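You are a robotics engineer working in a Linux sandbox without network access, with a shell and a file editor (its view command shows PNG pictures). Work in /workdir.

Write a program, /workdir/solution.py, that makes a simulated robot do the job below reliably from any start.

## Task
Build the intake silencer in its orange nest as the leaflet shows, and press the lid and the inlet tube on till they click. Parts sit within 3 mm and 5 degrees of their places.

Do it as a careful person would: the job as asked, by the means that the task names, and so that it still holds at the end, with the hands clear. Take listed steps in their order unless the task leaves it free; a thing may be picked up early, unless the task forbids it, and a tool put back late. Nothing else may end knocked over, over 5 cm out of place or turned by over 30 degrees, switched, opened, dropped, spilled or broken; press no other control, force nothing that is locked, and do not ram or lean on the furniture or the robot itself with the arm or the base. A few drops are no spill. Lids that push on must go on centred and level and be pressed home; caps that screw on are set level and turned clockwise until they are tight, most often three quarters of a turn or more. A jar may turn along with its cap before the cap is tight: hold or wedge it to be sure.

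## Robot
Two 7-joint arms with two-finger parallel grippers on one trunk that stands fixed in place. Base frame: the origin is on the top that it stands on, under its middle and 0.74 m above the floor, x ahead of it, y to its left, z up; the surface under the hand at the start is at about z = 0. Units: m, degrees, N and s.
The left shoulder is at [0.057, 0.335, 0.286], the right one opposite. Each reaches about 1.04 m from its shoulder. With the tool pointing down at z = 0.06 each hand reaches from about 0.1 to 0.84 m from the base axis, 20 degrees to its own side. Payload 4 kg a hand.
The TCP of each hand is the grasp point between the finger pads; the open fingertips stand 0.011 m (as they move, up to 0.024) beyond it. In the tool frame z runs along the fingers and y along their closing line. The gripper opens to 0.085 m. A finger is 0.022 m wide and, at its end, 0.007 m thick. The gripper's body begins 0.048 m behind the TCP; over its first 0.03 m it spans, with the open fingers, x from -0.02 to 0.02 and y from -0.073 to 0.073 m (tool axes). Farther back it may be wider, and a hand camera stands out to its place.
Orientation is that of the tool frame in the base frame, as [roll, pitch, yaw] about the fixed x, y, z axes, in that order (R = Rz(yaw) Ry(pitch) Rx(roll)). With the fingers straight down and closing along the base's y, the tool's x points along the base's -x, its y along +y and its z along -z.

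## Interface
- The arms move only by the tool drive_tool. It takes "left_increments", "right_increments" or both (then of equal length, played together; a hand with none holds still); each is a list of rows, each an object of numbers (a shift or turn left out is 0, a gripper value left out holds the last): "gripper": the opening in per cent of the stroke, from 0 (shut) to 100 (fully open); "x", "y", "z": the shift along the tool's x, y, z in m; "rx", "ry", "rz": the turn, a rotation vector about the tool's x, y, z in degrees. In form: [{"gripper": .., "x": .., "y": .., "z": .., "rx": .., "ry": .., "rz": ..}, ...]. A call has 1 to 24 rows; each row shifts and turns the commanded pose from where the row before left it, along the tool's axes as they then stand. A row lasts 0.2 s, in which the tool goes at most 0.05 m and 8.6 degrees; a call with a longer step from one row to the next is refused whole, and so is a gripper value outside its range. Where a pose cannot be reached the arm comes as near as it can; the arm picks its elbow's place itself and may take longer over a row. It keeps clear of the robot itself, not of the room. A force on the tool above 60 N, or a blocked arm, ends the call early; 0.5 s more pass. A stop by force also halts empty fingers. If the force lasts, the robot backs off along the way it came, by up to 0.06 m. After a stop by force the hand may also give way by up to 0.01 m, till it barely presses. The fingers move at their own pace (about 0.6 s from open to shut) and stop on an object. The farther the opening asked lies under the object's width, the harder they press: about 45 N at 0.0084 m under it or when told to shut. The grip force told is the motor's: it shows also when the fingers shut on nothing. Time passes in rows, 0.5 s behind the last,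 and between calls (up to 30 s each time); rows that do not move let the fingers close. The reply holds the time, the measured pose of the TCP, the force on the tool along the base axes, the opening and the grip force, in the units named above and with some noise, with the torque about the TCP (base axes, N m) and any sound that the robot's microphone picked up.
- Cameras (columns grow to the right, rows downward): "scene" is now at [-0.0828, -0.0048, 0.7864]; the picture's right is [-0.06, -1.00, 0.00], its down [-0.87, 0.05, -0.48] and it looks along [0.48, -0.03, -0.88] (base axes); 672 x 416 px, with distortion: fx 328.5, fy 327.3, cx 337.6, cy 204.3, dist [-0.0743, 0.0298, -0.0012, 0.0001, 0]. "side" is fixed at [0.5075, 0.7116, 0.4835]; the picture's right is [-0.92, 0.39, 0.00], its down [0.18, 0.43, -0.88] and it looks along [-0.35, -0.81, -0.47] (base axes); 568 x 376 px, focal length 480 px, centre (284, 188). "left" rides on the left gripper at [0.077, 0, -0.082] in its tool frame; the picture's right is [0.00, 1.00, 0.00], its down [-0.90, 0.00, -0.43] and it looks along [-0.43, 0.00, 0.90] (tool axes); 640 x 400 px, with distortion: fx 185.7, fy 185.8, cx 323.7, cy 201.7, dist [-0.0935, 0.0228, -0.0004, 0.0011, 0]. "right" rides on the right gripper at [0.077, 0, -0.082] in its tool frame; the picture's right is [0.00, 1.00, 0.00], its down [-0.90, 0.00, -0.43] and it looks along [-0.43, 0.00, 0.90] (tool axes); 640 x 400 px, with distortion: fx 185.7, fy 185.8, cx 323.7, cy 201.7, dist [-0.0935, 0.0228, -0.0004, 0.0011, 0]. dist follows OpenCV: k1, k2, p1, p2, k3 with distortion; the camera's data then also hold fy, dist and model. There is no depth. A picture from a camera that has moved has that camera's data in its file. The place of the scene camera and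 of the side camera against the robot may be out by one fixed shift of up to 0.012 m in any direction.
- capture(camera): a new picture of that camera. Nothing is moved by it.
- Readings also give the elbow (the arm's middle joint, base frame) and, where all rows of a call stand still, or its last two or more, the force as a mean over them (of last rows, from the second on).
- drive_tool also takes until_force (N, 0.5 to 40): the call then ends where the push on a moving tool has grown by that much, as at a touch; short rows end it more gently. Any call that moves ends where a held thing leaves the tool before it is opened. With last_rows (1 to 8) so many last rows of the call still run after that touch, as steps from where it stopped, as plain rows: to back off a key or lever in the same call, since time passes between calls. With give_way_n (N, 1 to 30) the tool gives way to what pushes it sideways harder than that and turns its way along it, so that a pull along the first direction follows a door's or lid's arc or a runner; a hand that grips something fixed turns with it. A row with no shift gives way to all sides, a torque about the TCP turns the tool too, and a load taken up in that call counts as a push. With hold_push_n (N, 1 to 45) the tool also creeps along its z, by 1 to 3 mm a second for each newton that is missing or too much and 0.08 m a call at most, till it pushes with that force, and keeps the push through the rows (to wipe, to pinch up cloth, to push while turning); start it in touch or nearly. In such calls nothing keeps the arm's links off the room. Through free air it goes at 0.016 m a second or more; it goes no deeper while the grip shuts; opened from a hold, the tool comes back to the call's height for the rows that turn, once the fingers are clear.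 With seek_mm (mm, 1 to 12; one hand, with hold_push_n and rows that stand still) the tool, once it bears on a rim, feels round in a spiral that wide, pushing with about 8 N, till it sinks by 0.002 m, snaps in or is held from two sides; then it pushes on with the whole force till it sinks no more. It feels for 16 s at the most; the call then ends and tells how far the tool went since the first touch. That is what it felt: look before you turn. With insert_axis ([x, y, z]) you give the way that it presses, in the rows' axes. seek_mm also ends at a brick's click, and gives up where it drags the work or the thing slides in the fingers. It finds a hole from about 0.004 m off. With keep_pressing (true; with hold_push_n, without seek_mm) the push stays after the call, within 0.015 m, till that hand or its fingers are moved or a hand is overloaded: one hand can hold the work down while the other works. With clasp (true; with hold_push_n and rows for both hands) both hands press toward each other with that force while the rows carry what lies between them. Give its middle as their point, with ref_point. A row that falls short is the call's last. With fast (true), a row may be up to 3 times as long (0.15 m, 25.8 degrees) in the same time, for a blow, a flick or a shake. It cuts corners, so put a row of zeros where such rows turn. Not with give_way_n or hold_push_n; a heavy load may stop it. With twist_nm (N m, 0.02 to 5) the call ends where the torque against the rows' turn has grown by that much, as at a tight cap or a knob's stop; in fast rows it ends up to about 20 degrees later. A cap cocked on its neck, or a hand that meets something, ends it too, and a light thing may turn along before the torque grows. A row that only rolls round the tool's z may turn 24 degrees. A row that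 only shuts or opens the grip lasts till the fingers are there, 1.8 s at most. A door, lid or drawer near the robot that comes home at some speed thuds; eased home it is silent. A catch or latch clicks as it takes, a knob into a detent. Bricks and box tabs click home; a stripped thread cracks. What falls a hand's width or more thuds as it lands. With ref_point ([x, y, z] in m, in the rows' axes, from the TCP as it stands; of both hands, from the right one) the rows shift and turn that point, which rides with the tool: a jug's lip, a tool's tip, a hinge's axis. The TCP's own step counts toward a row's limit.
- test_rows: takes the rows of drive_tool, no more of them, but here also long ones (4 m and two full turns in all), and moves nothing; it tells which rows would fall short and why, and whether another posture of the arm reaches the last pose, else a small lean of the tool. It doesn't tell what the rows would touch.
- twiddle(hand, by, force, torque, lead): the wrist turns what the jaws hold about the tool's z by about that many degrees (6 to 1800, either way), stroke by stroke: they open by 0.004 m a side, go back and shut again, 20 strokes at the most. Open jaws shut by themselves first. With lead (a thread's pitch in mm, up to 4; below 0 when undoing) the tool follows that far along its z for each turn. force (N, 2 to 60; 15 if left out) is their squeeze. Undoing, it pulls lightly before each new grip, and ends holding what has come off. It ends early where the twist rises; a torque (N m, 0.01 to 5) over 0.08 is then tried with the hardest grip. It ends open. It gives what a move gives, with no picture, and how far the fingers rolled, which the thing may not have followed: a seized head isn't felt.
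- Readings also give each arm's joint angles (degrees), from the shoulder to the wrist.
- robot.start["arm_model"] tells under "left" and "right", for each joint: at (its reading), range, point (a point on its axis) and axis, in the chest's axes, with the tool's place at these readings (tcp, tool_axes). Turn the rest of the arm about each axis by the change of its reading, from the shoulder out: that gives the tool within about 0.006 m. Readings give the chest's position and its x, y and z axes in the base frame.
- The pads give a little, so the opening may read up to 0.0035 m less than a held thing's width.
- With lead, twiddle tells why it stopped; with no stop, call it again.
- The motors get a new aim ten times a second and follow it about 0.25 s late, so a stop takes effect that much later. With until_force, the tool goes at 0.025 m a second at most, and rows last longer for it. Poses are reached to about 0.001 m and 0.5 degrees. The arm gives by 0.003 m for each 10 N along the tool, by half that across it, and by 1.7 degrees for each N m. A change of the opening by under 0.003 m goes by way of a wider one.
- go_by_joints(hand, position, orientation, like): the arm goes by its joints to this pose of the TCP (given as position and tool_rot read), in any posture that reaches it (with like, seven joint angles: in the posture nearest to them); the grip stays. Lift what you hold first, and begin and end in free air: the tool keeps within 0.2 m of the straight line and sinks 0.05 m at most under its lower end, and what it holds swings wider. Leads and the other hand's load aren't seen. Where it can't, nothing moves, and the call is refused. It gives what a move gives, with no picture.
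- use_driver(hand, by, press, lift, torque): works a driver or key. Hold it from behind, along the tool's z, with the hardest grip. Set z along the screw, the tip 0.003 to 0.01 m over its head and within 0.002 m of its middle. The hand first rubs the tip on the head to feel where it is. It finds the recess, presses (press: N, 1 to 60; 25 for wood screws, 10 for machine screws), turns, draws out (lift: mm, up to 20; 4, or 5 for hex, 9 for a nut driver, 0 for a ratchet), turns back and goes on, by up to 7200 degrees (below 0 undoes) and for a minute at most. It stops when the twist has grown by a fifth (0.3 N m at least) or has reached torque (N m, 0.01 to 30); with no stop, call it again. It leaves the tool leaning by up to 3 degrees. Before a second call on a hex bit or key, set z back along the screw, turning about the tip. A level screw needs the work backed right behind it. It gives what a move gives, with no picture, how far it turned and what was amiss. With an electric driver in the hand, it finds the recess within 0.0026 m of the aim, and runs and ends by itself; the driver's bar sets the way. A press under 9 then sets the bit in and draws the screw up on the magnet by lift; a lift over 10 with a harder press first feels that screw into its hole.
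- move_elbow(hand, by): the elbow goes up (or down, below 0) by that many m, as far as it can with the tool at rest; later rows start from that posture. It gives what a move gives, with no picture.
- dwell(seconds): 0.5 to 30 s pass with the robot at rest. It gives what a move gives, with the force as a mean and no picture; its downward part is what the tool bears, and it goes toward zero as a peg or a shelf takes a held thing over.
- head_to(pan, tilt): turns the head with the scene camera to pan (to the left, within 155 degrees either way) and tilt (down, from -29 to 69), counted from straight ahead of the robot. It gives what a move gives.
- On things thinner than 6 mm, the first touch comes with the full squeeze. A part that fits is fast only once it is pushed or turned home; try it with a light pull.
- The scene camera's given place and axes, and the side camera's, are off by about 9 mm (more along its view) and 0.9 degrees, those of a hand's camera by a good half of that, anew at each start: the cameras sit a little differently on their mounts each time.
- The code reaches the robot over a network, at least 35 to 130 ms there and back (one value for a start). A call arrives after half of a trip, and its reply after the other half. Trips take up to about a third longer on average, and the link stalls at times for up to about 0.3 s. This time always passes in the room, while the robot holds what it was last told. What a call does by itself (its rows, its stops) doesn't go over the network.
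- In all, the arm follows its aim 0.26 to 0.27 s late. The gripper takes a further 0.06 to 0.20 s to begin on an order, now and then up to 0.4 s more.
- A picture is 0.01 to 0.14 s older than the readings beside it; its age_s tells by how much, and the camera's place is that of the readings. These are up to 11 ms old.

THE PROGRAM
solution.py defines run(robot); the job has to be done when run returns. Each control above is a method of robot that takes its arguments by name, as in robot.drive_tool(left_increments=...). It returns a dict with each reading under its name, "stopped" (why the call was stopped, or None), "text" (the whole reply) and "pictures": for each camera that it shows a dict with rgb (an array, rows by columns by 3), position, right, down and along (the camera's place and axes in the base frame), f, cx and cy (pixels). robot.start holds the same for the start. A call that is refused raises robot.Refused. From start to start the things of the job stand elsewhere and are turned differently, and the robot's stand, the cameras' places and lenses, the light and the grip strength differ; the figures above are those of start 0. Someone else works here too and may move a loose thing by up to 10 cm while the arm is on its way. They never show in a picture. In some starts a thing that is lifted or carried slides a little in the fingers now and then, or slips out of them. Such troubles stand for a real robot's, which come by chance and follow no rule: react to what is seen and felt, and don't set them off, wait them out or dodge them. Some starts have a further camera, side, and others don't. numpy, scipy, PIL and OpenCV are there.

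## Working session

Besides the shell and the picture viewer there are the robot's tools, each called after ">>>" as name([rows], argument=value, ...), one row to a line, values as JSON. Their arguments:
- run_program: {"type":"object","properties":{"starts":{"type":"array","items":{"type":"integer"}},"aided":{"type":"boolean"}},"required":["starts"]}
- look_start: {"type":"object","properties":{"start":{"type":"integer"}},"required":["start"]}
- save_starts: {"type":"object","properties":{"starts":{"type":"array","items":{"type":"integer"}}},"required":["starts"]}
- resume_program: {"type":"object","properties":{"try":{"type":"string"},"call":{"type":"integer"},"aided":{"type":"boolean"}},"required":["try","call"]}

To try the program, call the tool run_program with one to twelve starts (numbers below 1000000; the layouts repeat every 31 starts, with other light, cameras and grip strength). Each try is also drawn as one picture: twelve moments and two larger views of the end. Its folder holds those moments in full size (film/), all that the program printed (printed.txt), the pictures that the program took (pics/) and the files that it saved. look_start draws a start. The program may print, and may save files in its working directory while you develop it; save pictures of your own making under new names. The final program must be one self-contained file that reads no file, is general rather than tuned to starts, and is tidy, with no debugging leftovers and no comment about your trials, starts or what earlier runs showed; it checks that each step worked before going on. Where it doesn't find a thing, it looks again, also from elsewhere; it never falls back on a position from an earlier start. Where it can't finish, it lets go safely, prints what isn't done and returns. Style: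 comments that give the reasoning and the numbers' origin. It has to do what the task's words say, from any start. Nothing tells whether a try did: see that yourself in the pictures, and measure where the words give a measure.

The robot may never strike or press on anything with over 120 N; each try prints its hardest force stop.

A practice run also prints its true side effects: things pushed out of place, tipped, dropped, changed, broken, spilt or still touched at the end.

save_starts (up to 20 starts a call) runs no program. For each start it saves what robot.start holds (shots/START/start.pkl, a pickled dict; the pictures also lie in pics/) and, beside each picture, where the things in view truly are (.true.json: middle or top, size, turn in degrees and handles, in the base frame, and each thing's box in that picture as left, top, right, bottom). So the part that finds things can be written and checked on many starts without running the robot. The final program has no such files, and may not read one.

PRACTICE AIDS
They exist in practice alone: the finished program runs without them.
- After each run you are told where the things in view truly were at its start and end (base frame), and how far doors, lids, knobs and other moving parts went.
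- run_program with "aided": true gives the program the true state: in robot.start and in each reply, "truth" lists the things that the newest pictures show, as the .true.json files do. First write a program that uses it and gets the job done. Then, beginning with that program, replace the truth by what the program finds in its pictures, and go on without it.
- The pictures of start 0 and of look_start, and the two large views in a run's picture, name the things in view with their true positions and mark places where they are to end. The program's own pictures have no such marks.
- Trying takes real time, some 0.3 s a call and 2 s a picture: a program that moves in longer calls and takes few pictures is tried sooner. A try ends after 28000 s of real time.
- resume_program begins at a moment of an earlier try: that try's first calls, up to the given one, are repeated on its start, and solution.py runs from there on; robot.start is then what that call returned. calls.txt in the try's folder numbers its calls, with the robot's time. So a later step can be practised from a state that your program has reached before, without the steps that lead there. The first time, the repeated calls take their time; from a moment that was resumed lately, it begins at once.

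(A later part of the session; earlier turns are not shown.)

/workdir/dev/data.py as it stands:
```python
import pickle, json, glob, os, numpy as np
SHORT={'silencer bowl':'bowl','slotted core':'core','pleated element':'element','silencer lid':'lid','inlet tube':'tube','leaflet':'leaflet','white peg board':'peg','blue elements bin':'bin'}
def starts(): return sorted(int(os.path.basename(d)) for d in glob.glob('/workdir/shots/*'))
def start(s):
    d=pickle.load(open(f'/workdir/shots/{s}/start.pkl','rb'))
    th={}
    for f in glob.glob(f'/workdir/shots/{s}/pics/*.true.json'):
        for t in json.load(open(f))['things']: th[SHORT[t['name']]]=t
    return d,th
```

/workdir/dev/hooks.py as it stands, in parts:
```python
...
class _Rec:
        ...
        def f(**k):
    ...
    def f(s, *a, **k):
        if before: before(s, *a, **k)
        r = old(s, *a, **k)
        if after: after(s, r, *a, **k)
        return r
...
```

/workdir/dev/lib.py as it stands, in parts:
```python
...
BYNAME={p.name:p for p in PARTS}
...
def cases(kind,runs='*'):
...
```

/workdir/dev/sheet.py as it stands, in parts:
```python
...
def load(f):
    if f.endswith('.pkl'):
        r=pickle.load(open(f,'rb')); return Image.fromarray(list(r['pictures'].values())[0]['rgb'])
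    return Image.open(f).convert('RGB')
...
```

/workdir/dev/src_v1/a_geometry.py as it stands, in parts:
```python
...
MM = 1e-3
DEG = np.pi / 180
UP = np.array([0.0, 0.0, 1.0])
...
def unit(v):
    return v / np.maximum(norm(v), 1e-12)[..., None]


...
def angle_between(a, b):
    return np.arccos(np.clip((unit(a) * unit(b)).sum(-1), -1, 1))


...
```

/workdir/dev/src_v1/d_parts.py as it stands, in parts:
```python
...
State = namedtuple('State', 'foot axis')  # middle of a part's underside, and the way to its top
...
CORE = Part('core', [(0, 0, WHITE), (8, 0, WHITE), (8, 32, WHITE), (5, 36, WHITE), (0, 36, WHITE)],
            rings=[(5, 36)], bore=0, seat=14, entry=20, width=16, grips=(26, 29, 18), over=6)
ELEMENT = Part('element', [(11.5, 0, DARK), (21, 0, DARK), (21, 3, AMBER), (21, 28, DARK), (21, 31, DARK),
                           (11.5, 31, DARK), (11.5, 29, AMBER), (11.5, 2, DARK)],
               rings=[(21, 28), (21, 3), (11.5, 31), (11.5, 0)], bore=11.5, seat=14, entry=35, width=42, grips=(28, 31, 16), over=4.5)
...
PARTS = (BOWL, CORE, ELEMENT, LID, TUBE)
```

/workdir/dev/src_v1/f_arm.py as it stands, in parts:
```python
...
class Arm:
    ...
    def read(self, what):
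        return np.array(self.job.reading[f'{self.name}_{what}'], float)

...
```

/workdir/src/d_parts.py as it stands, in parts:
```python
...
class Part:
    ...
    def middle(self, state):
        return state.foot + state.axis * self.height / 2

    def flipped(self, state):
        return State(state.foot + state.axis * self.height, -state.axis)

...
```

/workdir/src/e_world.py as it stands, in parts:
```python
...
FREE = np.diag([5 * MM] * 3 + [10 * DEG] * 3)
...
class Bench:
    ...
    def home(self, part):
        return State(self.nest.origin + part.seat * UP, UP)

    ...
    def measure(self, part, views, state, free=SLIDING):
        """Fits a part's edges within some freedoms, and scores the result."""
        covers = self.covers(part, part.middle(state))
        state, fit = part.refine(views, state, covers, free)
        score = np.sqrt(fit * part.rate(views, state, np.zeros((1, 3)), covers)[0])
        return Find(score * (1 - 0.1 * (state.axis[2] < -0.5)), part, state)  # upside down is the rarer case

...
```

View /tmp/a.png

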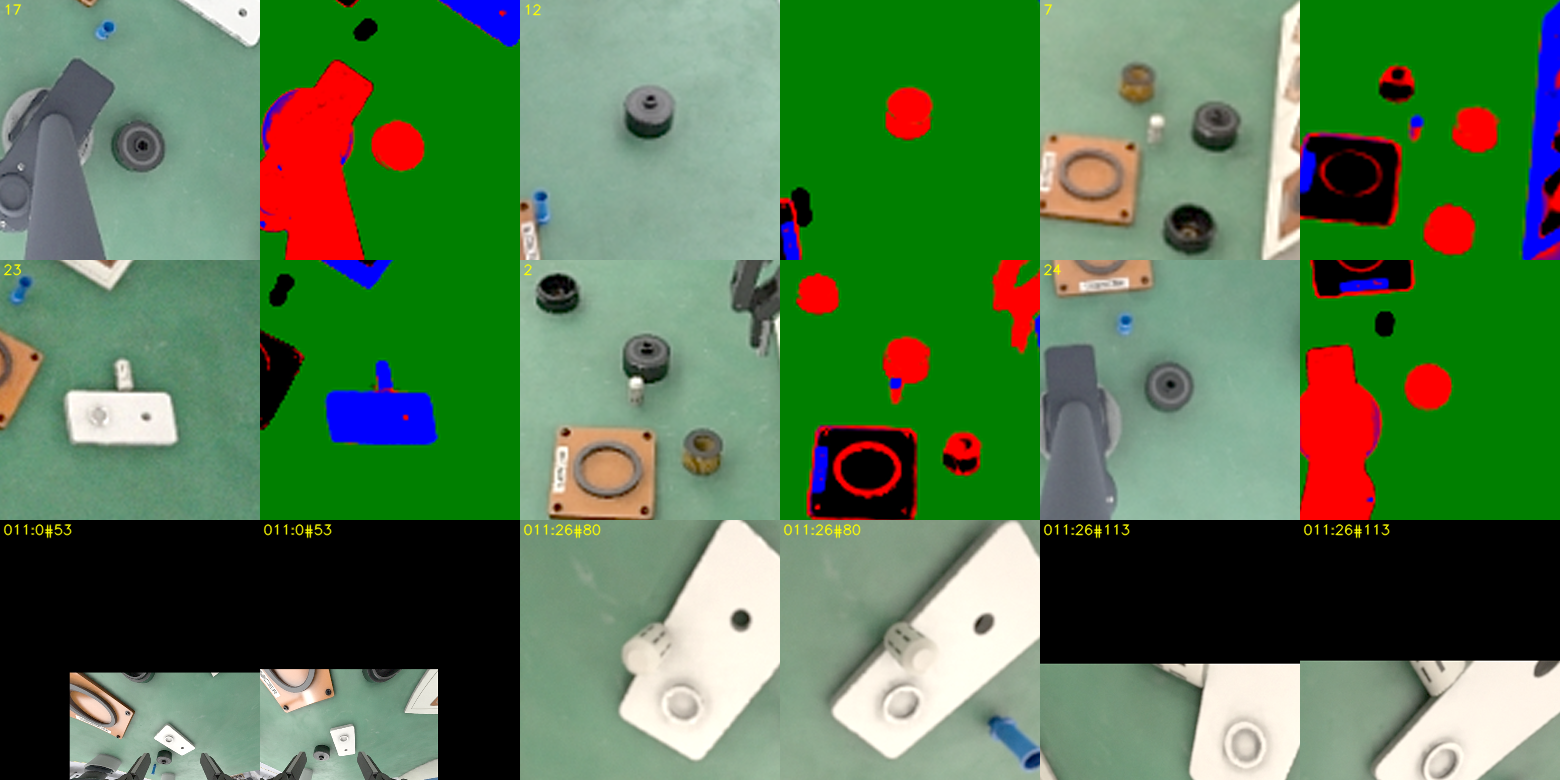

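```bash
cd /workdir; cat > /tmp/q.py <<'EOF'
import pickle,sys,numpy as np
log=pickle.load(open(f'/workdir/runs/{sys.argv[1]}/log.pkl','rb'))
for i in range(int(sys.argv[2]),int(sys.argv[3])+1):
    n,a,r=log[i]; h='left' if any('left' in k for k in a) or a.get('camera')=='left' else 'right'
    rows=a.get(h+'_increments',[])
    print(i,n,{k:v for k,v in a.items() if 'incr' not in k},len(rows),r.get('time'),r.get(h+'_position'),r.get(h+'_force'),r.get(h+'_finger_gap'),r.get('stopped'))
    if len(sys.argv)>4:
        for t in r.get('truth') or []:
            if any(k in t['name'] for k in sys.argv[4:]): print('      ',t['name'],t['centre'],t['yaw'],t['tilt'])
EOF
python3 /tmp/q.py 011_start24 56 66 core peg | cut -c1-330; python3 /tmp/q.py 011_start24 85 90 | cut -c1-330; python3 - <<'EOF'
exec(open('/workdir/dev/lib.py').read())
for c,b,vs in cases('close','011_start24'):
    print(c['n'],b.board, c['truth'].get('peg',{}).get('centre'))
EOF
```

```text
56 drive_tool {} 13 85.3 [0.2618, -0.2037, 0.0648] [0.0, -0.1, -0.5] 0.0158 None
       slotted core [0.261, -0.205, 0.038] 108.0 1
       white peg board [0.27, -0.24, 0.009] -90.0 0
57 capture {'camera': 'left'} 0 None None None None None
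       slotted core [0.261, -0.205, 0.038] 108.0 1
       white peg board [0.27, -0.24, 0.009] -90.0 0
58 drive_tool {'until_force': 3} 11 86.8 [0.2616, -0.2038, 0.0613] [0.0, -0.1, 0.0] 0.0158 stopped in row 4 (left hand): the force on the tool changed by as much as was asked; the commanded pose now lies on the row's line, as far along as the tool got
       slotted core [0.261, -0.205, 0.035] 108.0 1
       white peg board [0.27, -0.24, 0.009] -90.0 0
59 drive_tool {} 1 88.0 [0.2616, -0.2038, 0.0613] [-0.4, 0.8, 0.2] 0.0245 None
       slotted core [0.259, -0.204, 0.035] 107.0 9
       white peg board [0.27, -0.24, 0.009] -90.0 0
60 drive_tool {} 5 89.6 [0.2612, -0.2041, 0.1072] [0.0, -0.6, 1.0] 0.0245 None
       slotted core [0.207, -0.206, 0.008] 144.0 90
       white peg board [0.27, -0.24, 0.009] -90.0 0
61 test_rows {} 24 None None None None None
       slotted core [0.207, -0.206, 0.008] 144.0 90
       white peg board [0.27, -0.24, 0.009] -90.0 0
62 test_rows {} 12 None None None None None
       slotted core [0.207, -0.206, 0.008] 144.0 90
       white peg board [0.27, -0.24, 0.009] -90.0 0
63 drive_tool {} 19 95.3 [0.2353, 0.2172, 0.0917] [0.1, 0.3, 0.4] 0.085 None
       slotted core [0.207, -0.206, 0.008] 144.0 90
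       white peg board [0.27, -0.24, 0.009] -90.0 0
64 capture {'camera': 'left'} 0 None None None None None
       slotted core [0.207, -0.206, 0.008] 144.0 90
       white peg board [0.27, -0.24, 0.009] -90.0 0
65 test_rows {} 12 None None None None None
       slotted core [0.207, -0.206, 0.008] 144.0 90
       white peg board [0.27, -0.24, 0.009] -90.0 0
66 drive_tool {} 7 97.6 [0.2613, 0.3154, 0.0927] [-0.4, -0.4, 0.0] 0.085 None
       slotted core [0.207, -0.206, 0.008] 144.0 90
       white peg board [0.27, -0.24, 0.009] -90.0 0
85 drive_tool {'until_force': 4} 3 120.3 [0.2224, -0.0534, 0.0513] [0.2, 0.1, -0.1] 0.0557 None
86 drive_tool {} 3 121.5 [0.2215, -0.0515, 0.0507] [-0.6, -0.6, 0.1] 0.0557 None
87 drive_tool {} 3 122.6 [0.2214, -0.0527, 0.0505] [-0.3, -0.1, -0.8] 0.0557 None
88 drive_tool {} 3 123.8 [0.2224, -0.0517, 0.0505] [0.4, 0.3, -0.2] 0.0557 None
89 drive_tool {'until_force': 4} 9 125.5 [0.2216, -0.0522, 0.0455] [-0.5, -0.8, 0.3] 0.0557 stopped in row 6 (left hand): the force on the tool changed by as much as was asked; the commanded pose now lies on the row's line, as far along as the tool got
90 capture {'camera': 'left'} 0 None None None None None
20 Spot(origin=array([ 0.19464814, -0.0500825 ,  0.        ]), yaw=np.float64(1.561014932813033)) [0.27, -0.24, 0.009]
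35 Spot(origin=array([ 0.19464814, -0.0500825 ,  0.        ]), yaw=np.float64(1.561014932813033)) [0.27, -0.24, 0.009]
42 Spot(origin=array([ 0.19464814, -0.0500825 ,  0.        ]), yaw=np.float64(1.561014932813033)) [0.27, -0.24, 0.009]
67 Spot(origin=array([ 0.19464814, -0.0500825 ,  0.        ]), yaw=np.float64(1.561014932813033)) [0.27, -0.24, 0.009]
106 Spot(origin=array([ 0.19464814, -0.0500825 ,  0.        ]), yaw=np.float64(1.561014932813033)) [0.27, -0.24, 0.009]
143 Spot(origin=array([ 0.2703241 , -0.23758523,  0.        ]), yaw=np.float64(1.572968746374564)) [0.27, -0.24, 0.009]
149 Spot(origin=array([ 0.27038104, -0.2370926 ,  0.        ]), yaw=np.float64(1.5756790555254367)) [0.27, -0.24, 0.009]
178 Spot(origin=array([ 0.27038104, -0.2370926 ,  0.        ]), yaw=np.float64(1.5756790555254367)) [0.27, -0.24, 0.009]
214 Spot(origin=array([ 0.27038104, -0.2370926 ,  0.        ]), yaw=np.float64(1.5756790555254367)) [0.27, -0.24, 0.009]
253 Spot(origin=array([ 0.27038104, -0.2370926 ,  0.        ]), yaw=np.float64(1.5756790555254367)) [0.27, -0.24, 0.009]
292 Spot(origin=array([ 0.27038104, -0.2370926 ,  0.        ]), yaw=np.float64(1.5756790555254367)) [0.27, -0.24, 0.009]
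```

```bash
cd /workdir; cat > /tmp/q2.py <<'EOF'
import pickle,sys,glob,numpy as np
from scipy.spatial.transform import Rotation as R
np.set_printoptions(precision=1,suppress=True,linewidth=200)
for run in sys.argv[1:]:
  log=pickle.load(open(f'/workdir/runs/{run}/log.pkl','rb')); last=log[0][2]; cmd={}
  for i,(n,a,r) in enumerate(log):
    if n!='drive_tool': continue
    h='left' if 'left_increments' in a else 'right'; rows=a[h+'_increments']
    if h not in cmd: cmd[h]=(np.array(last[h+'_position']),R.from_euler('xyz',last[h+'_tool_rot'],degrees=True))
    p,Q=cmd[h]; p0=p.copy()
    for w in rows: p=p+Q.apply([w.get(k,0) for k in 'xyz']); Q=Q*R.from_rotvec([w.get(k,0) for k in ('rx','ry','rz')],degrees=True)
    m=np.array(r[h+'_position']); M=R.from_euler('xyz',r[h+'_tool_rot'],degrees=True)
    pm=np.array(last[h+'_position']); Qm=R.from_euler('xyz',last[h+'_tool_rot'],degrees=True); q0=pm.copy(); Q0=Qm
    for w in rows: pm=pm+Qm.apply([w.get(k,0) for k in 'xyz']); Qm=Qm*R.from_rotvec([w.get(k,0) for k in ('rx','ry','rz')],degrees=True)
    if r['stopped']: p,Q=m,M
    if 66<i<130: print(i,len(rows),'asked',(pm-q0)*1e3,(Qm*Q0.inv()).as_rotvec(degrees=True),'  miss',(m-pm)*1e3,(M*Qm.inv()).as_rotvec(degrees=True),'  vs cmd',(m-p)*1e3,(M*Q.inv()).as_rotvec(degrees=True),'STOP'*bool(r['stopped']))
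    cmd[h]=(p,Q); last=r
EOF
python3 /tmp/q2.py 011_start24
```

```text
69 10 asked [ 59.2 -68.9 -32.7] [-1.2 -4.9 -0. ]   miss [ 0.1  0.2 -0.3] [ 0.1 -0.   0.2]   vs cmd [-0.3  0.5 -0.6] [-0.1  0.   0.2] 
71 3 asked [-0.8 -0.1  0. ] [-0.1  0.  -0.2]   miss [-0.2 -0.9 -0.1] [ 0.2 -0.1 -0.3]   vs cmd [-0.5 -0.5 -0.7] [ 0.1 -0.  -0.1] 
72 3 asked [0.2 0.9 0.1] [-0.2  0.1  0.3]   miss [-0.2  0.1 -0.2] [-0.3 -0.   0.2]   vs cmd [-0.6 -0.4 -0.9] [-0.2 -0.   0.1] 
73 7 asked [  0.2  -0.1 -29.5] [0. 0. 0.]   miss [0.5 0.3 0.4] [0. 0. 0.]   vs cmd [-0.1 -0.3 -0.5] [-0.2 -0.   0.1] 
74 3 asked [-0.5 -0.3 -0.4] [ 0.3  0.  -0.2]   miss [-0.3  0.2  0.3] [ 0.2 -0.1  0.2]   vs cmd [-0.3 -0.1 -0.1] [-0.  -0.1  0.2] 
75 3 asked [ 0.3 -0.2 -0.3] [-0.2  0.1 -0.2]   miss [-0.2  0.4 -0.6] [ 0.2 -0.1  0.2]   vs cmd [-0.5  0.2 -0.7] [ 0.2 -0.1  0.4] 
76 3 asked [ 0.2 -0.4  0.6] [-0.2  0.1 -0.2]   miss [ 0.6 -0.8  0.3] [-0.3 -0.  -0.3]   vs cmd [ 0.1 -0.6 -0.4] [-0.1 -0.2  0. ] 
77 1 asked [0. 0. 0.] [0. 0. 0.]   miss [-0.1  0.   0. ] [0. 0. 0.]   vs cmd [ 0.  -0.6 -0.4] [-0.1 -0.2  0. ] 
80 18 asked [ -98.2 -298.1   27.5] [  0.2  -0.2 -44.7]   miss [-0.5  0.6  0.4] [-0.2 -0.   0. ]   vs cmd [-0.3 -0.   0.4] [-0.4 -0.2  0.1] 
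82 3 asked [ 0.5 -0.6  0. ] [ 0.2  0.  -0. ]   miss [ 0.1 -0.1  0.2] [ 0.3  0.4 -0.1]   vs cmd [-0.2 -0.2  0.7] [-0.   0.2 -0. ] 
83 3 asked [-0.1  0.1 -0.2] [-0.3 -0.4  0.1]   miss [ 0.2  0.3 -0.1] [-0.2 -0.2  0.1]   vs cmd [0.1 0.1 0.6] [-0.2  0.   0.1] 
84 3 asked [-0.2 -0.3  0.1] [ 0.2  0.2 -0.1]   miss [ 0.3  0.1 -0.3] [0.3 0.2 0.1]   vs cmd [0.4 0.1 0.3] [0.1 0.2 0.2] 
85 3 asked [-0.3 -0.1 -7.1] [0. 0. 0.]   miss [ 0.3 -1.1  0.5] [-0.1 -0.1 -0. ]   vs cmd [ 0.7 -1.   0.8] [0.  0.2 0.2] 
86 3 asked [-0.3  1.1 -0.5] [-0.3 -0.2 -0.1]   miss [-0.6  0.8 -0.1] [-0.2 -0.2  0.1]   vs cmd [ 0.2 -0.3  0.7] [-0.2 -0.1  0.3] 
87 3 asked [ 0.6 -0.8  0.1] [ 0.2  0.2 -0.1]   miss [-0.7 -0.4 -0.3] [-0.1  0.3  0.1]   vs cmd [-0.5 -0.7  0.4] [-0.3  0.2  0.3] 
88 3 asked [0.7 0.4 0.3] [ 0.1 -0.3 -0.1]   miss [ 0.3  0.6 -0.3] [ 0.3 -0.3  0. ]   vs cmd [-0.2 -0.2  0.1] [-0.1 -0.1  0.3] 
89 9 asked [  0.    0.  -14.2] [0. 0. 0.]   miss [-0.8 -0.5  9.2] [0. 0. 0.]   vs cmd [0. 0. 0.] [0. 0. 0.] STOP
92 14 asked [ 49.6 183.5   4.8] [-0.3  0.3 -0. ]   miss [ 2.   0.  -0.1] [-0.   0.2  0. ]   vs cmd [ 2.   0.  -0.1] [-0.   0.2  0. ] 
94 3 asked [-2. -0.  0.] [ 0.  -0.2 -0. ]   miss [-0.3  0.1 -0.3] [-0.1  0.3 -0. ]   vs cmd [ 1.6  0.1 -0.4] [-0.1  0.5 -0. ] 
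95 3 asked [ 0.3 -0.1  0.3] [ 0.1 -0.3  0. ]   miss [ 0.3  0.  -0.4] [-0.1 -0.3 -0. ]   vs cmd [ 1.9  0.2 -0.8] [-0.1  0.3 -0. ] 
96 3 asked [-0.3 -0.   0.4] [0.1 0.3 0. ]   miss [-0.3  0.1  0.5] [-0.1 -0.3 -0. ]   vs cmd [ 1.6  0.3 -0.3] [-0.2 -0.  -0.1] 
97 11 asked [  0.    0.  -24.4] [0. 0. 0.]   miss [-0.2  0.   4.2] [-0.   0.1  0. ]   vs cmd [0. 0. 0.] [0. 0. 0.] STOP
98 1 asked [0. 0. 0.] [ 0. -0.  0.]   miss [ 0.   0.  -0.1] [-0.  0.  0.]   vs cmd [ 0.   0.  -0.1] [-0.  0.  0.] 
99 4 asked [ 0.  0. 35.] [ 0. -0.  0.]   miss [-0.2 -0.2  0. ] [-0.  0.  0.]   vs cmd [-0.2 -0.2 -0.1] [-0.  0.  0.] 
102 7 asked [ 7.8 90.5 27.1] [4.5 2.7 0. ]   miss [ 0.8 -0.1 -0.1] [ 0.2  0.2 -0.3]   vs cmd [ 0.6 -0.3 -0.2] [ 0.2  0.2 -0.3] 
105 7 asked [-89.3 -51.    0.1] [-0.2 -0.2  0.3]   miss [-0.3  0.2  0.7] [ 0.  -0.2  0.1]   vs cmd [0.  0.4 0.7] [ 0.2  0.  -0.1] 
108 10 asked [ 80.5 -37.1 -33. ] [-13.   -7.3  -0.2]   miss [ 0.7 -0.4 -0.7] [-0.2  0.2  0.2]   vs cmd [ 0.7 -0.1 -0.2] [-0.   0.2  0.1] 
110 3 asked [-1.4  1.2  0. ] [ 0.2 -0.2 -0.2]   miss [-0.5 -0.3  0.2] [ 0.3  0.1 -0.3]   vs cmd [ 0.2 -0.4  0. ] [ 0.2  0.4 -0.2] 
111 3 asked [ 0.5  0.3 -0.2] [-0.3 -0.1  0.3]   miss [-0.5  0.8  0.1] [-0.2 -0.4  0.2]   vs cmd [-0.2  0.5  0.1] [ 0.  0. -0.] 
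112 3 asked [ 0.5 -0.8 -0.1] [ 0.2  0.4 -0.2]   miss [ 0.6 -0.3  0.2] [ 0.3  0.1 -0.3]   vs cmd [0.4 0.2 0.3] [ 0.3  0.2 -0.3] 
113 7 asked [ -0.6   0.3 -29.5] [0. 0. 0.]   miss [-0.7 -0.5  0.4] [0. 0. 0.]   vs cmd [-0.3 -0.1  0.7] [ 0.3  0.2 -0.3] 
114 3 asked [ 0.7  0.5 -0.4] [-0.3 -0.1  0.3]   miss [0.1 0.  0.3] [-0.2  0.1  0.2]   vs cmd [-0.2 -0.1  1. ] [ 0.1  0.3 -0.1] 
115 1 asked [0. 0. 0.] [0. 0. 0.]   miss [ 0.  -0.1  0. ] [-0.1  0.1 -0. ]   vs cmd [-0.2 -0.2  1. ] [ 0.   0.4 -0.1] 
118 14 asked [ -49.  -183.8   27.5] [  0.1  -0.3 -15.2]   miss [-1.3  1.  -2.2] [ 0.2 -0.1  0.2]   vs cmd [-1.7  0.9 -1. ] [0.3 0.2 0.1] 
120 3 asked [ 1.3 -1.   0. ] [-0.2  0.1 -0.2]   miss [ 0.5 -0.4  0.2] [ 0.2 -0.1 -0.2]   vs cmd [-1.2  0.6 -0.8] [ 0.5  0.1 -0.1] 
121 3 asked [-0.5  0.4 -0.2] [-0.2  0.1  0.2]   miss [ 0.6 -0.3  0.2] [-0.3 -0.1 -0.2]   vs cmd [-0.6  0.3 -0.6] [ 0.2 -0.  -0.3] 
122 3 asked [-0.6  0.3 -0.2] [0.3 0.1 0.2]   miss [-0.3 -0.2  0. ] [-0.3 -0.1  0.3]   vs cmd [-0.9  0.2 -0.6] [-0.1 -0.1 -0. ] 
123 2 asked [ 0.3  0.2 -4.8] [0. 0. 0.]   miss [-0.2  0.8  0.1] [-0.  -0.  -0.1]   vs cmd [-1.1  1.  -0.5] [-0.1 -0.1 -0.1] 
124 3 asked [ 0.2 -0.8 -0.1] [ 0.3  0.1 -0.2]   miss [ 0.7 -0.1 -0.4] [0.3 0.4 0.3]   vs cmd [-0.4  0.9 -0.9] [0.2 0.3 0.2] 
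125 3 asked [-0.7  0.1  0.4] [-0.3 -0.4 -0.3]   miss [-0.1 -0.5  0.5] [ 0.2 -0.1 -0.2]   vs cmd [-0.5  0.5 -0.4] [ 0.5  0.2 -0. ] 
126 3 asked [ 0.1  0.5 -0.5] [-0.2  0.1  0.2]   miss [0.  0.  0.2] [-0.3 -0.1 -0.2]   vs cmd [-0.5  0.5 -0.2] [ 0.2  0.1 -0.2] 
127 9 asked [  0.    0.  -14.7] [ 0.  0. -0.]   miss [-0.1  0.   4.2] [0.1 0.  0. ]   vs cmd [0. 0. 0.] [0. 0. 0.] STOP
129 1 asked [0. 0. 0.] [ 0. -0. -0.]   miss [0. 0. 0.] [0. 0. 0.]   vs cmd [0. 0. 0.] [0. 0. 0.] 
```

```bash
cd /workdir; cat > dev/t_hov.py <<'EOF'
exec(open('/workdir/dev/lib.py').read())
np.set_printoptions(precision=1,suppress=True,linewidth=200)
Z=np.zeros((1,3))
for run in sorted(os.path.basename(f)[:-4] for f in glob.glob('/workdir/dev/cases/%s.pkl'%(sys.argv[2] if len(sys.argv)>2 else '*'))):
  if sys.argv[1]=='hover':
    close=list(cases('close',run)); last=None
    for c,b,vs in cases('hover',run):
        part=BYNAME[c['part']]; t=c['truth'][part.name]; st=State(*c['state']); two=[x for x in close if x[0]['n']<c['n']][-1][2]
        if (part,tuple(t['centre']))==last: continue
        last=(part,tuple(t['centre']))
        a=b.measure(part,two,st); h=b.measure(part,vs,a.state); j=b.measure(part,two+vs,a.state)
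        x=unit((vs[0].position-t['centre'])*[1,1,0]); e=lambda f:np.array([(part.middle(f.state)-t['centre'])@x,(part.middle(f.state)-t['centre'])@np.cross(UP,x)])/MM
        print(f"{part.name:8s}{c['tag']:12s} two {a.score:.2f} {e(a)} hover {h.score:.2f} {e(h)} joint {e(j)} t{t['tilt']}")
  else:
    for c,b,vs in cases('confirm',run):
        part=BYNAME[c['part']]; t=c['truth'][part.name]; home=b.home(part)
        a=b.measure(part,vs,home); f=b.measure(part,vs,a.state,FREE); i=b.measure(part,vs,part.flipped(home))
        s=f"{part.name:8s}{c['tag']:12s} true {(t['centre']-part.middle(home))/MM} t{t['tilt']} slid {a.score:.2f} {(a.state.foot-home.foot)/MM} free {f.score:.2f} {(part.middle(f.state)-part.middle(home))/MM} t{angle_between(f.state.axis,UP)/DEG:.1f} inv {i.score:.2f}"
        s+=f" high {b.measure(part,vs,State(home.foot+4*MM*UP,UP)).score:.2f}"
        if part is ELEMENT: b.states[part]=home; b.seated.append(part); s+=f' core {b.measure(CORE,vs,b.home(CORE)).score:.2f}'
        else:
            nx=PARTS[PARTS.index(part)+1:][:1]; b.states[part]=home; b.seated.append(part)
            s+=''.join(f' next {b.measure(n,vs,b.home(n)).score:.2f}' for n in nx)
        print(s)
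EOF
export OMP_NUM_THREADS=1; python3 dev/t_hov.py hover > /tmp/o0 2>&1 & python3 dev/t_hov.py confirm 2>&1 | sort; wait; sort /tmp/o0
```

```text
bowl    010:1#128    true [ 0.2 -0.1  0.8] t0 slid 0.63 [-0.1 -0.3  0. ] free 0.67 [-0.1 -0.3 -1. ] t1.4 inv 0.43 high 0.51 next 0.17
bowl    011:0#91     true [ 0.1 -0.4  0.8] t0 slid 0.63 [ 0.1  0.2 -0. ] free 0.77 [ 0.1  0.4 -1. ] t1.0 inv 0.45 high 0.56 next 0.18
bowl    011:2#70     true [-0.4 -0.5  0.8] t0 slid 0.82 [-0.5 -0.3  0. ] free 0.83 [-0.5 -0.3  0.2] t0.5 inv 0.46 high 0.59 next 0.26
bowl    011:23#113   true [0.8 0.6 0.8] t0 slid 0.84 [-0.2 -0.2  0. ] free 0.84 [-0.2 -0.2  0.2] t0.6 inv 0.43 high 0.60 next 0.22
bowl    011:24#136   true [-0.4 -0.7  0.8] t0 slid 0.75 [ 0.5 -0.  -0. ] free 0.78 [ 0.6 -0.  -0.4] t1.0 inv 0.42 high 0.57 next 0.25
bowl    011:26#73    true [0.5 0.4 0.8] t0 slid 0.77 [ 0.4 -0.5 -0. ] free 0.78 [ 0.4 -0.5 -0.2] t0.8 inv 0.46 high 0.58 next 0.16
bowl    011:28#77    true [0.7 0.1 0.8] t0 slid 0.79 [ 0.5 -0.5 -0. ] free 0.79 [ 0.6 -0.5 -0.2] t0.7 inv 0.46 high 0.57 next 0.15
core    011:23#176   true [-0.2 -1.4  0. ] t0 slid 0.67 [-0.5 -1.1 -0. ] free 0.76 [-0.4 -1.1  1.2] t0.6 inv 0.55 high 0.62 next 0.26
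core    011:24#207   true [ 0.6 -0.7  0. ] t0 slid 0.77 [ 0.5  0.1 -0. ] free 0.81 [1.  0.  1.5] t0.4 inv 0.65 high 0.72 next 0.35
core    011:26#211   true [1.7 0.1 0. ] t0 slid 0.65 [ 1.3 -0.4  0. ] free 0.74 [ 1.4 -0.2  1.9] t0.5 inv 0.61 high 0.62 next 0.29
element 011:23#215   true [-0.2 -0.4  0.8] t0 slid 0.53 [-0.4 -0.6 -0. ] free 0.50 [-0.3 -0.7  0.3] t0.9 inv 0.45 high 0.44 core 0.86
element 011:24#245   true [ 0.6 -1.7  0.8] t0 slid 0.57 [-0.1 -1.2 -0. ] free 0.62 [-0.1 -1.4  0.6] t2.5 inv 0.51 high 0.43 core 0.88
element 011:26#282   true [-0.3  1.1  0.8] t0 slid 0.43 [-0.9  0.2 -0. ] free 0.44 [-0.9  0.1  0. ] t0.9 inv 0.36 high 0.35 core 0.76
lid     011:23#258   true [-0.6 -0.1  0.8] t0 slid 0.69 [-0.7 -0.1  0. ] free 0.70 [-0.7 -0.  -0.3] t0.8 inv 0.30 high 0.38 next 0.06
lid     011:24#285   true [-0.4  0.3  0.8] t0 slid 0.74 [-0.   0.6  0. ] free 0.72 [0.  0.3 0.6] t1.1 inv 0.38 high 0.57 next 0.10
lid     011:26#376   true [ 0.7 -0.9  0.8] t0 slid 0.69 [-0.5 -0.9  0. ] free 0.70 [-0.6 -0.6 -0.1] t1.8 inv 0.35 high 0.47 next 0.09
tube    011:23#297   true [-0.6  0.9  0. ] t0 slid 0.84 [0.4 0.4 0. ] free 0.84 [0.3 0.5 0.2] t0.3 inv 0.42 high 0.59
tube    011:24#324   true [-0.4 -1.7  0. ] t0 slid 0.86 [-0.1 -0.6  0. ] free 0.86 [-0.1 -0.6  0.1] t0.1 inv 0.50 high 0.64
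tube    011:26#414   true [-0.3  0.1  0. ] t0 slid 0.81 [-0.8 -0.4  0. ] free 0.81 [-0.7 -0.1  0.1] t0.6 inv 0.40 high 0.67
bowl    010:1#102    two 0.77 [-0.2 -0.3] hover 0.67 [-0.4 -0.3] joint [-0.2 -0.3] t0
bowl    010:1#45     two 0.83 [ 53.5 -72.1] hover 0.00 [ 53.5 -72.1] joint [ 53.5 -72.1] t0
bowl    011:0#45     two 0.81 [-48.1 -22.2] hover 0.02 [-50.5 -23.2] joint [-48.1 -22.2] t0
bowl    011:2#44     two 0.89 [-0.  -0.1] hover 0.95 [0.1 0.3] joint [0.  0.1] t0
bowl    011:23#45    two 0.85 [ 34.7 -58.6] hover 0.00 [ 34.7 -58.6] joint [ 34.7 -58.7] t0
bowl    011:23#90    two 0.85 [-0.6  0.5] hover 0.85 [-0.3  1.1] joint [-0.5  0.6] t0
bowl    011:24#109   two 0.85 [-1.3  0.5] hover 0.88 [-1.4  0.1] joint [-1.3  0.3] t0
bowl    011:24#70    two 0.83 [-0.5  1.3] hover 0.85 [-0.8  1. ] joint [-0.5  1.2] t0
bowl    011:26#45    two 0.81 [-0.1 -0.1] hover 0.72 [-0.8 -0.4] joint [-0.2 -0.2] t0
bowl    011:28#48    two 0.84 [0.1 0.1] hover 0.84 [-0.2 -0. ] joint [-0.   0.1] t0
core    011:0#101    two 0.84 [ 0.6 -0.2] hover 0.85 [0.7 0.2] joint [ 0.6 -0.1] t0
core    011:0#195    two 0.86 [ 0.9 -0. ] hover 0.80 [0.3 0.4] joint [ 0.9 -0. ] t0
core    011:0#220    two 0.82 [1.  0.4] hover 0.79 [0.1 0.6] joint [1.  0.4] t0
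core    011:0#248    two 0.83 [ 0.4 -0.1] hover 0.89 [0.1 0.6] joint [0.4 0. ] t0
core    011:2#80     two 0.73 [0.2 0.1] hover 0.84 [-0.   0.2] joint [0.2 0.1] t0
core    011:23#123   two 0.64 [0.3 0. ] hover 0.70 [0.4 0.4] joint [0.3 0.1] t90
core    011:23#147   two 0.67 [-0.6  0.6] hover 0.68 [-0.3  0.4] joint [-0.5  0.6] t90
core    011:24#152   two 0.56 [-1.   0.3] hover 0.73 [2.  0.1] joint [-0.5  0.2] t90
core    011:24#181   two 0.71 [0.8 0.4] hover 0.63 [0.5 0.4] joint [0.8 0.4] t90
core    011:24#45    two 0.80 [-1.  -0.2] hover 0.92 [-1.2 -0.3] joint [-1.1 -0.2] t0
core    011:26#122   two 0.63 [ 0.4 -0.1] hover 0.57 [ 0.4 -0.4] joint [ 0.4 -0.2] t90
core    011:26#152   two 0.69 [0.1 0.4] hover 0.61 [0.5 0.6] joint [0.3 0.4] t90
core    011:26#182   two 0.79 [-0.1  0. ] hover 0.84 [-0.3  0. ] joint [-0.1  0. ] t0
core    011:26#83    two 0.68 [0.9 0.6] hover 0.65 [1.1 0.6] joint [0.9 0.6] t0
core    011:28#87    two 0.86 [-0.  0.] hover 0.80 [-0.4 -0. ] joint [-0.  0.] t0
element 011:23#186   two 0.69 [-0.6  0.3] hover 0.84 [-0.6  0.3] joint [-0.6  0.2] t0
element 011:24#217   two 0.71 [-0.3  0.4] hover 0.82 [-0.9  0.5] joint [-0.5  0.5] t0
element 011:26#221   two 0.71 [-0.7  0.2] hover 0.85 [-1.2 -0.2] joint [-0.9 -0. ] t0
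element 011:26#256   two 0.66 [-0.3  0.7] hover 0.81 [-0.8  0.7] joint [-0.6  0.9] t0
lid     011:23#227   two 0.75 [ 0.1 -0.4] hover 0.81 [-0.1 -0.1] joint [-0.  -0.3] t0
lid     011:24#257   two 0.80 [-0.9  0.1] hover 0.90 [-1.1  0.1] joint [-1.   0.1] t0
lid     011:26#292   two 0.65 [24.8 64.5] hover 0.00 [24.8 64.5] joint [24.8 64.5] t0
lid     011:26#345   two 0.67 [-0.   0.9] hover 0.80 [0.1 0.6] joint [0.  0.8] t0
tube    011:23#268   two 0.77 [ 0.2 -0.5] hover 0.78 [ 0.2 -0.3] joint [ 0.2 -0.5] t0
tube    011:24#295   two 0.77 [-0.5 -0. ] hover 0.75 [-0.7 -0.4] joint [-0.6 -0.1] t0
tube    011:26#386   two 0.80 [-1.4  0.5] hover 0.77 [-1.2  0.5] joint [-1.4  0.5] t0
```

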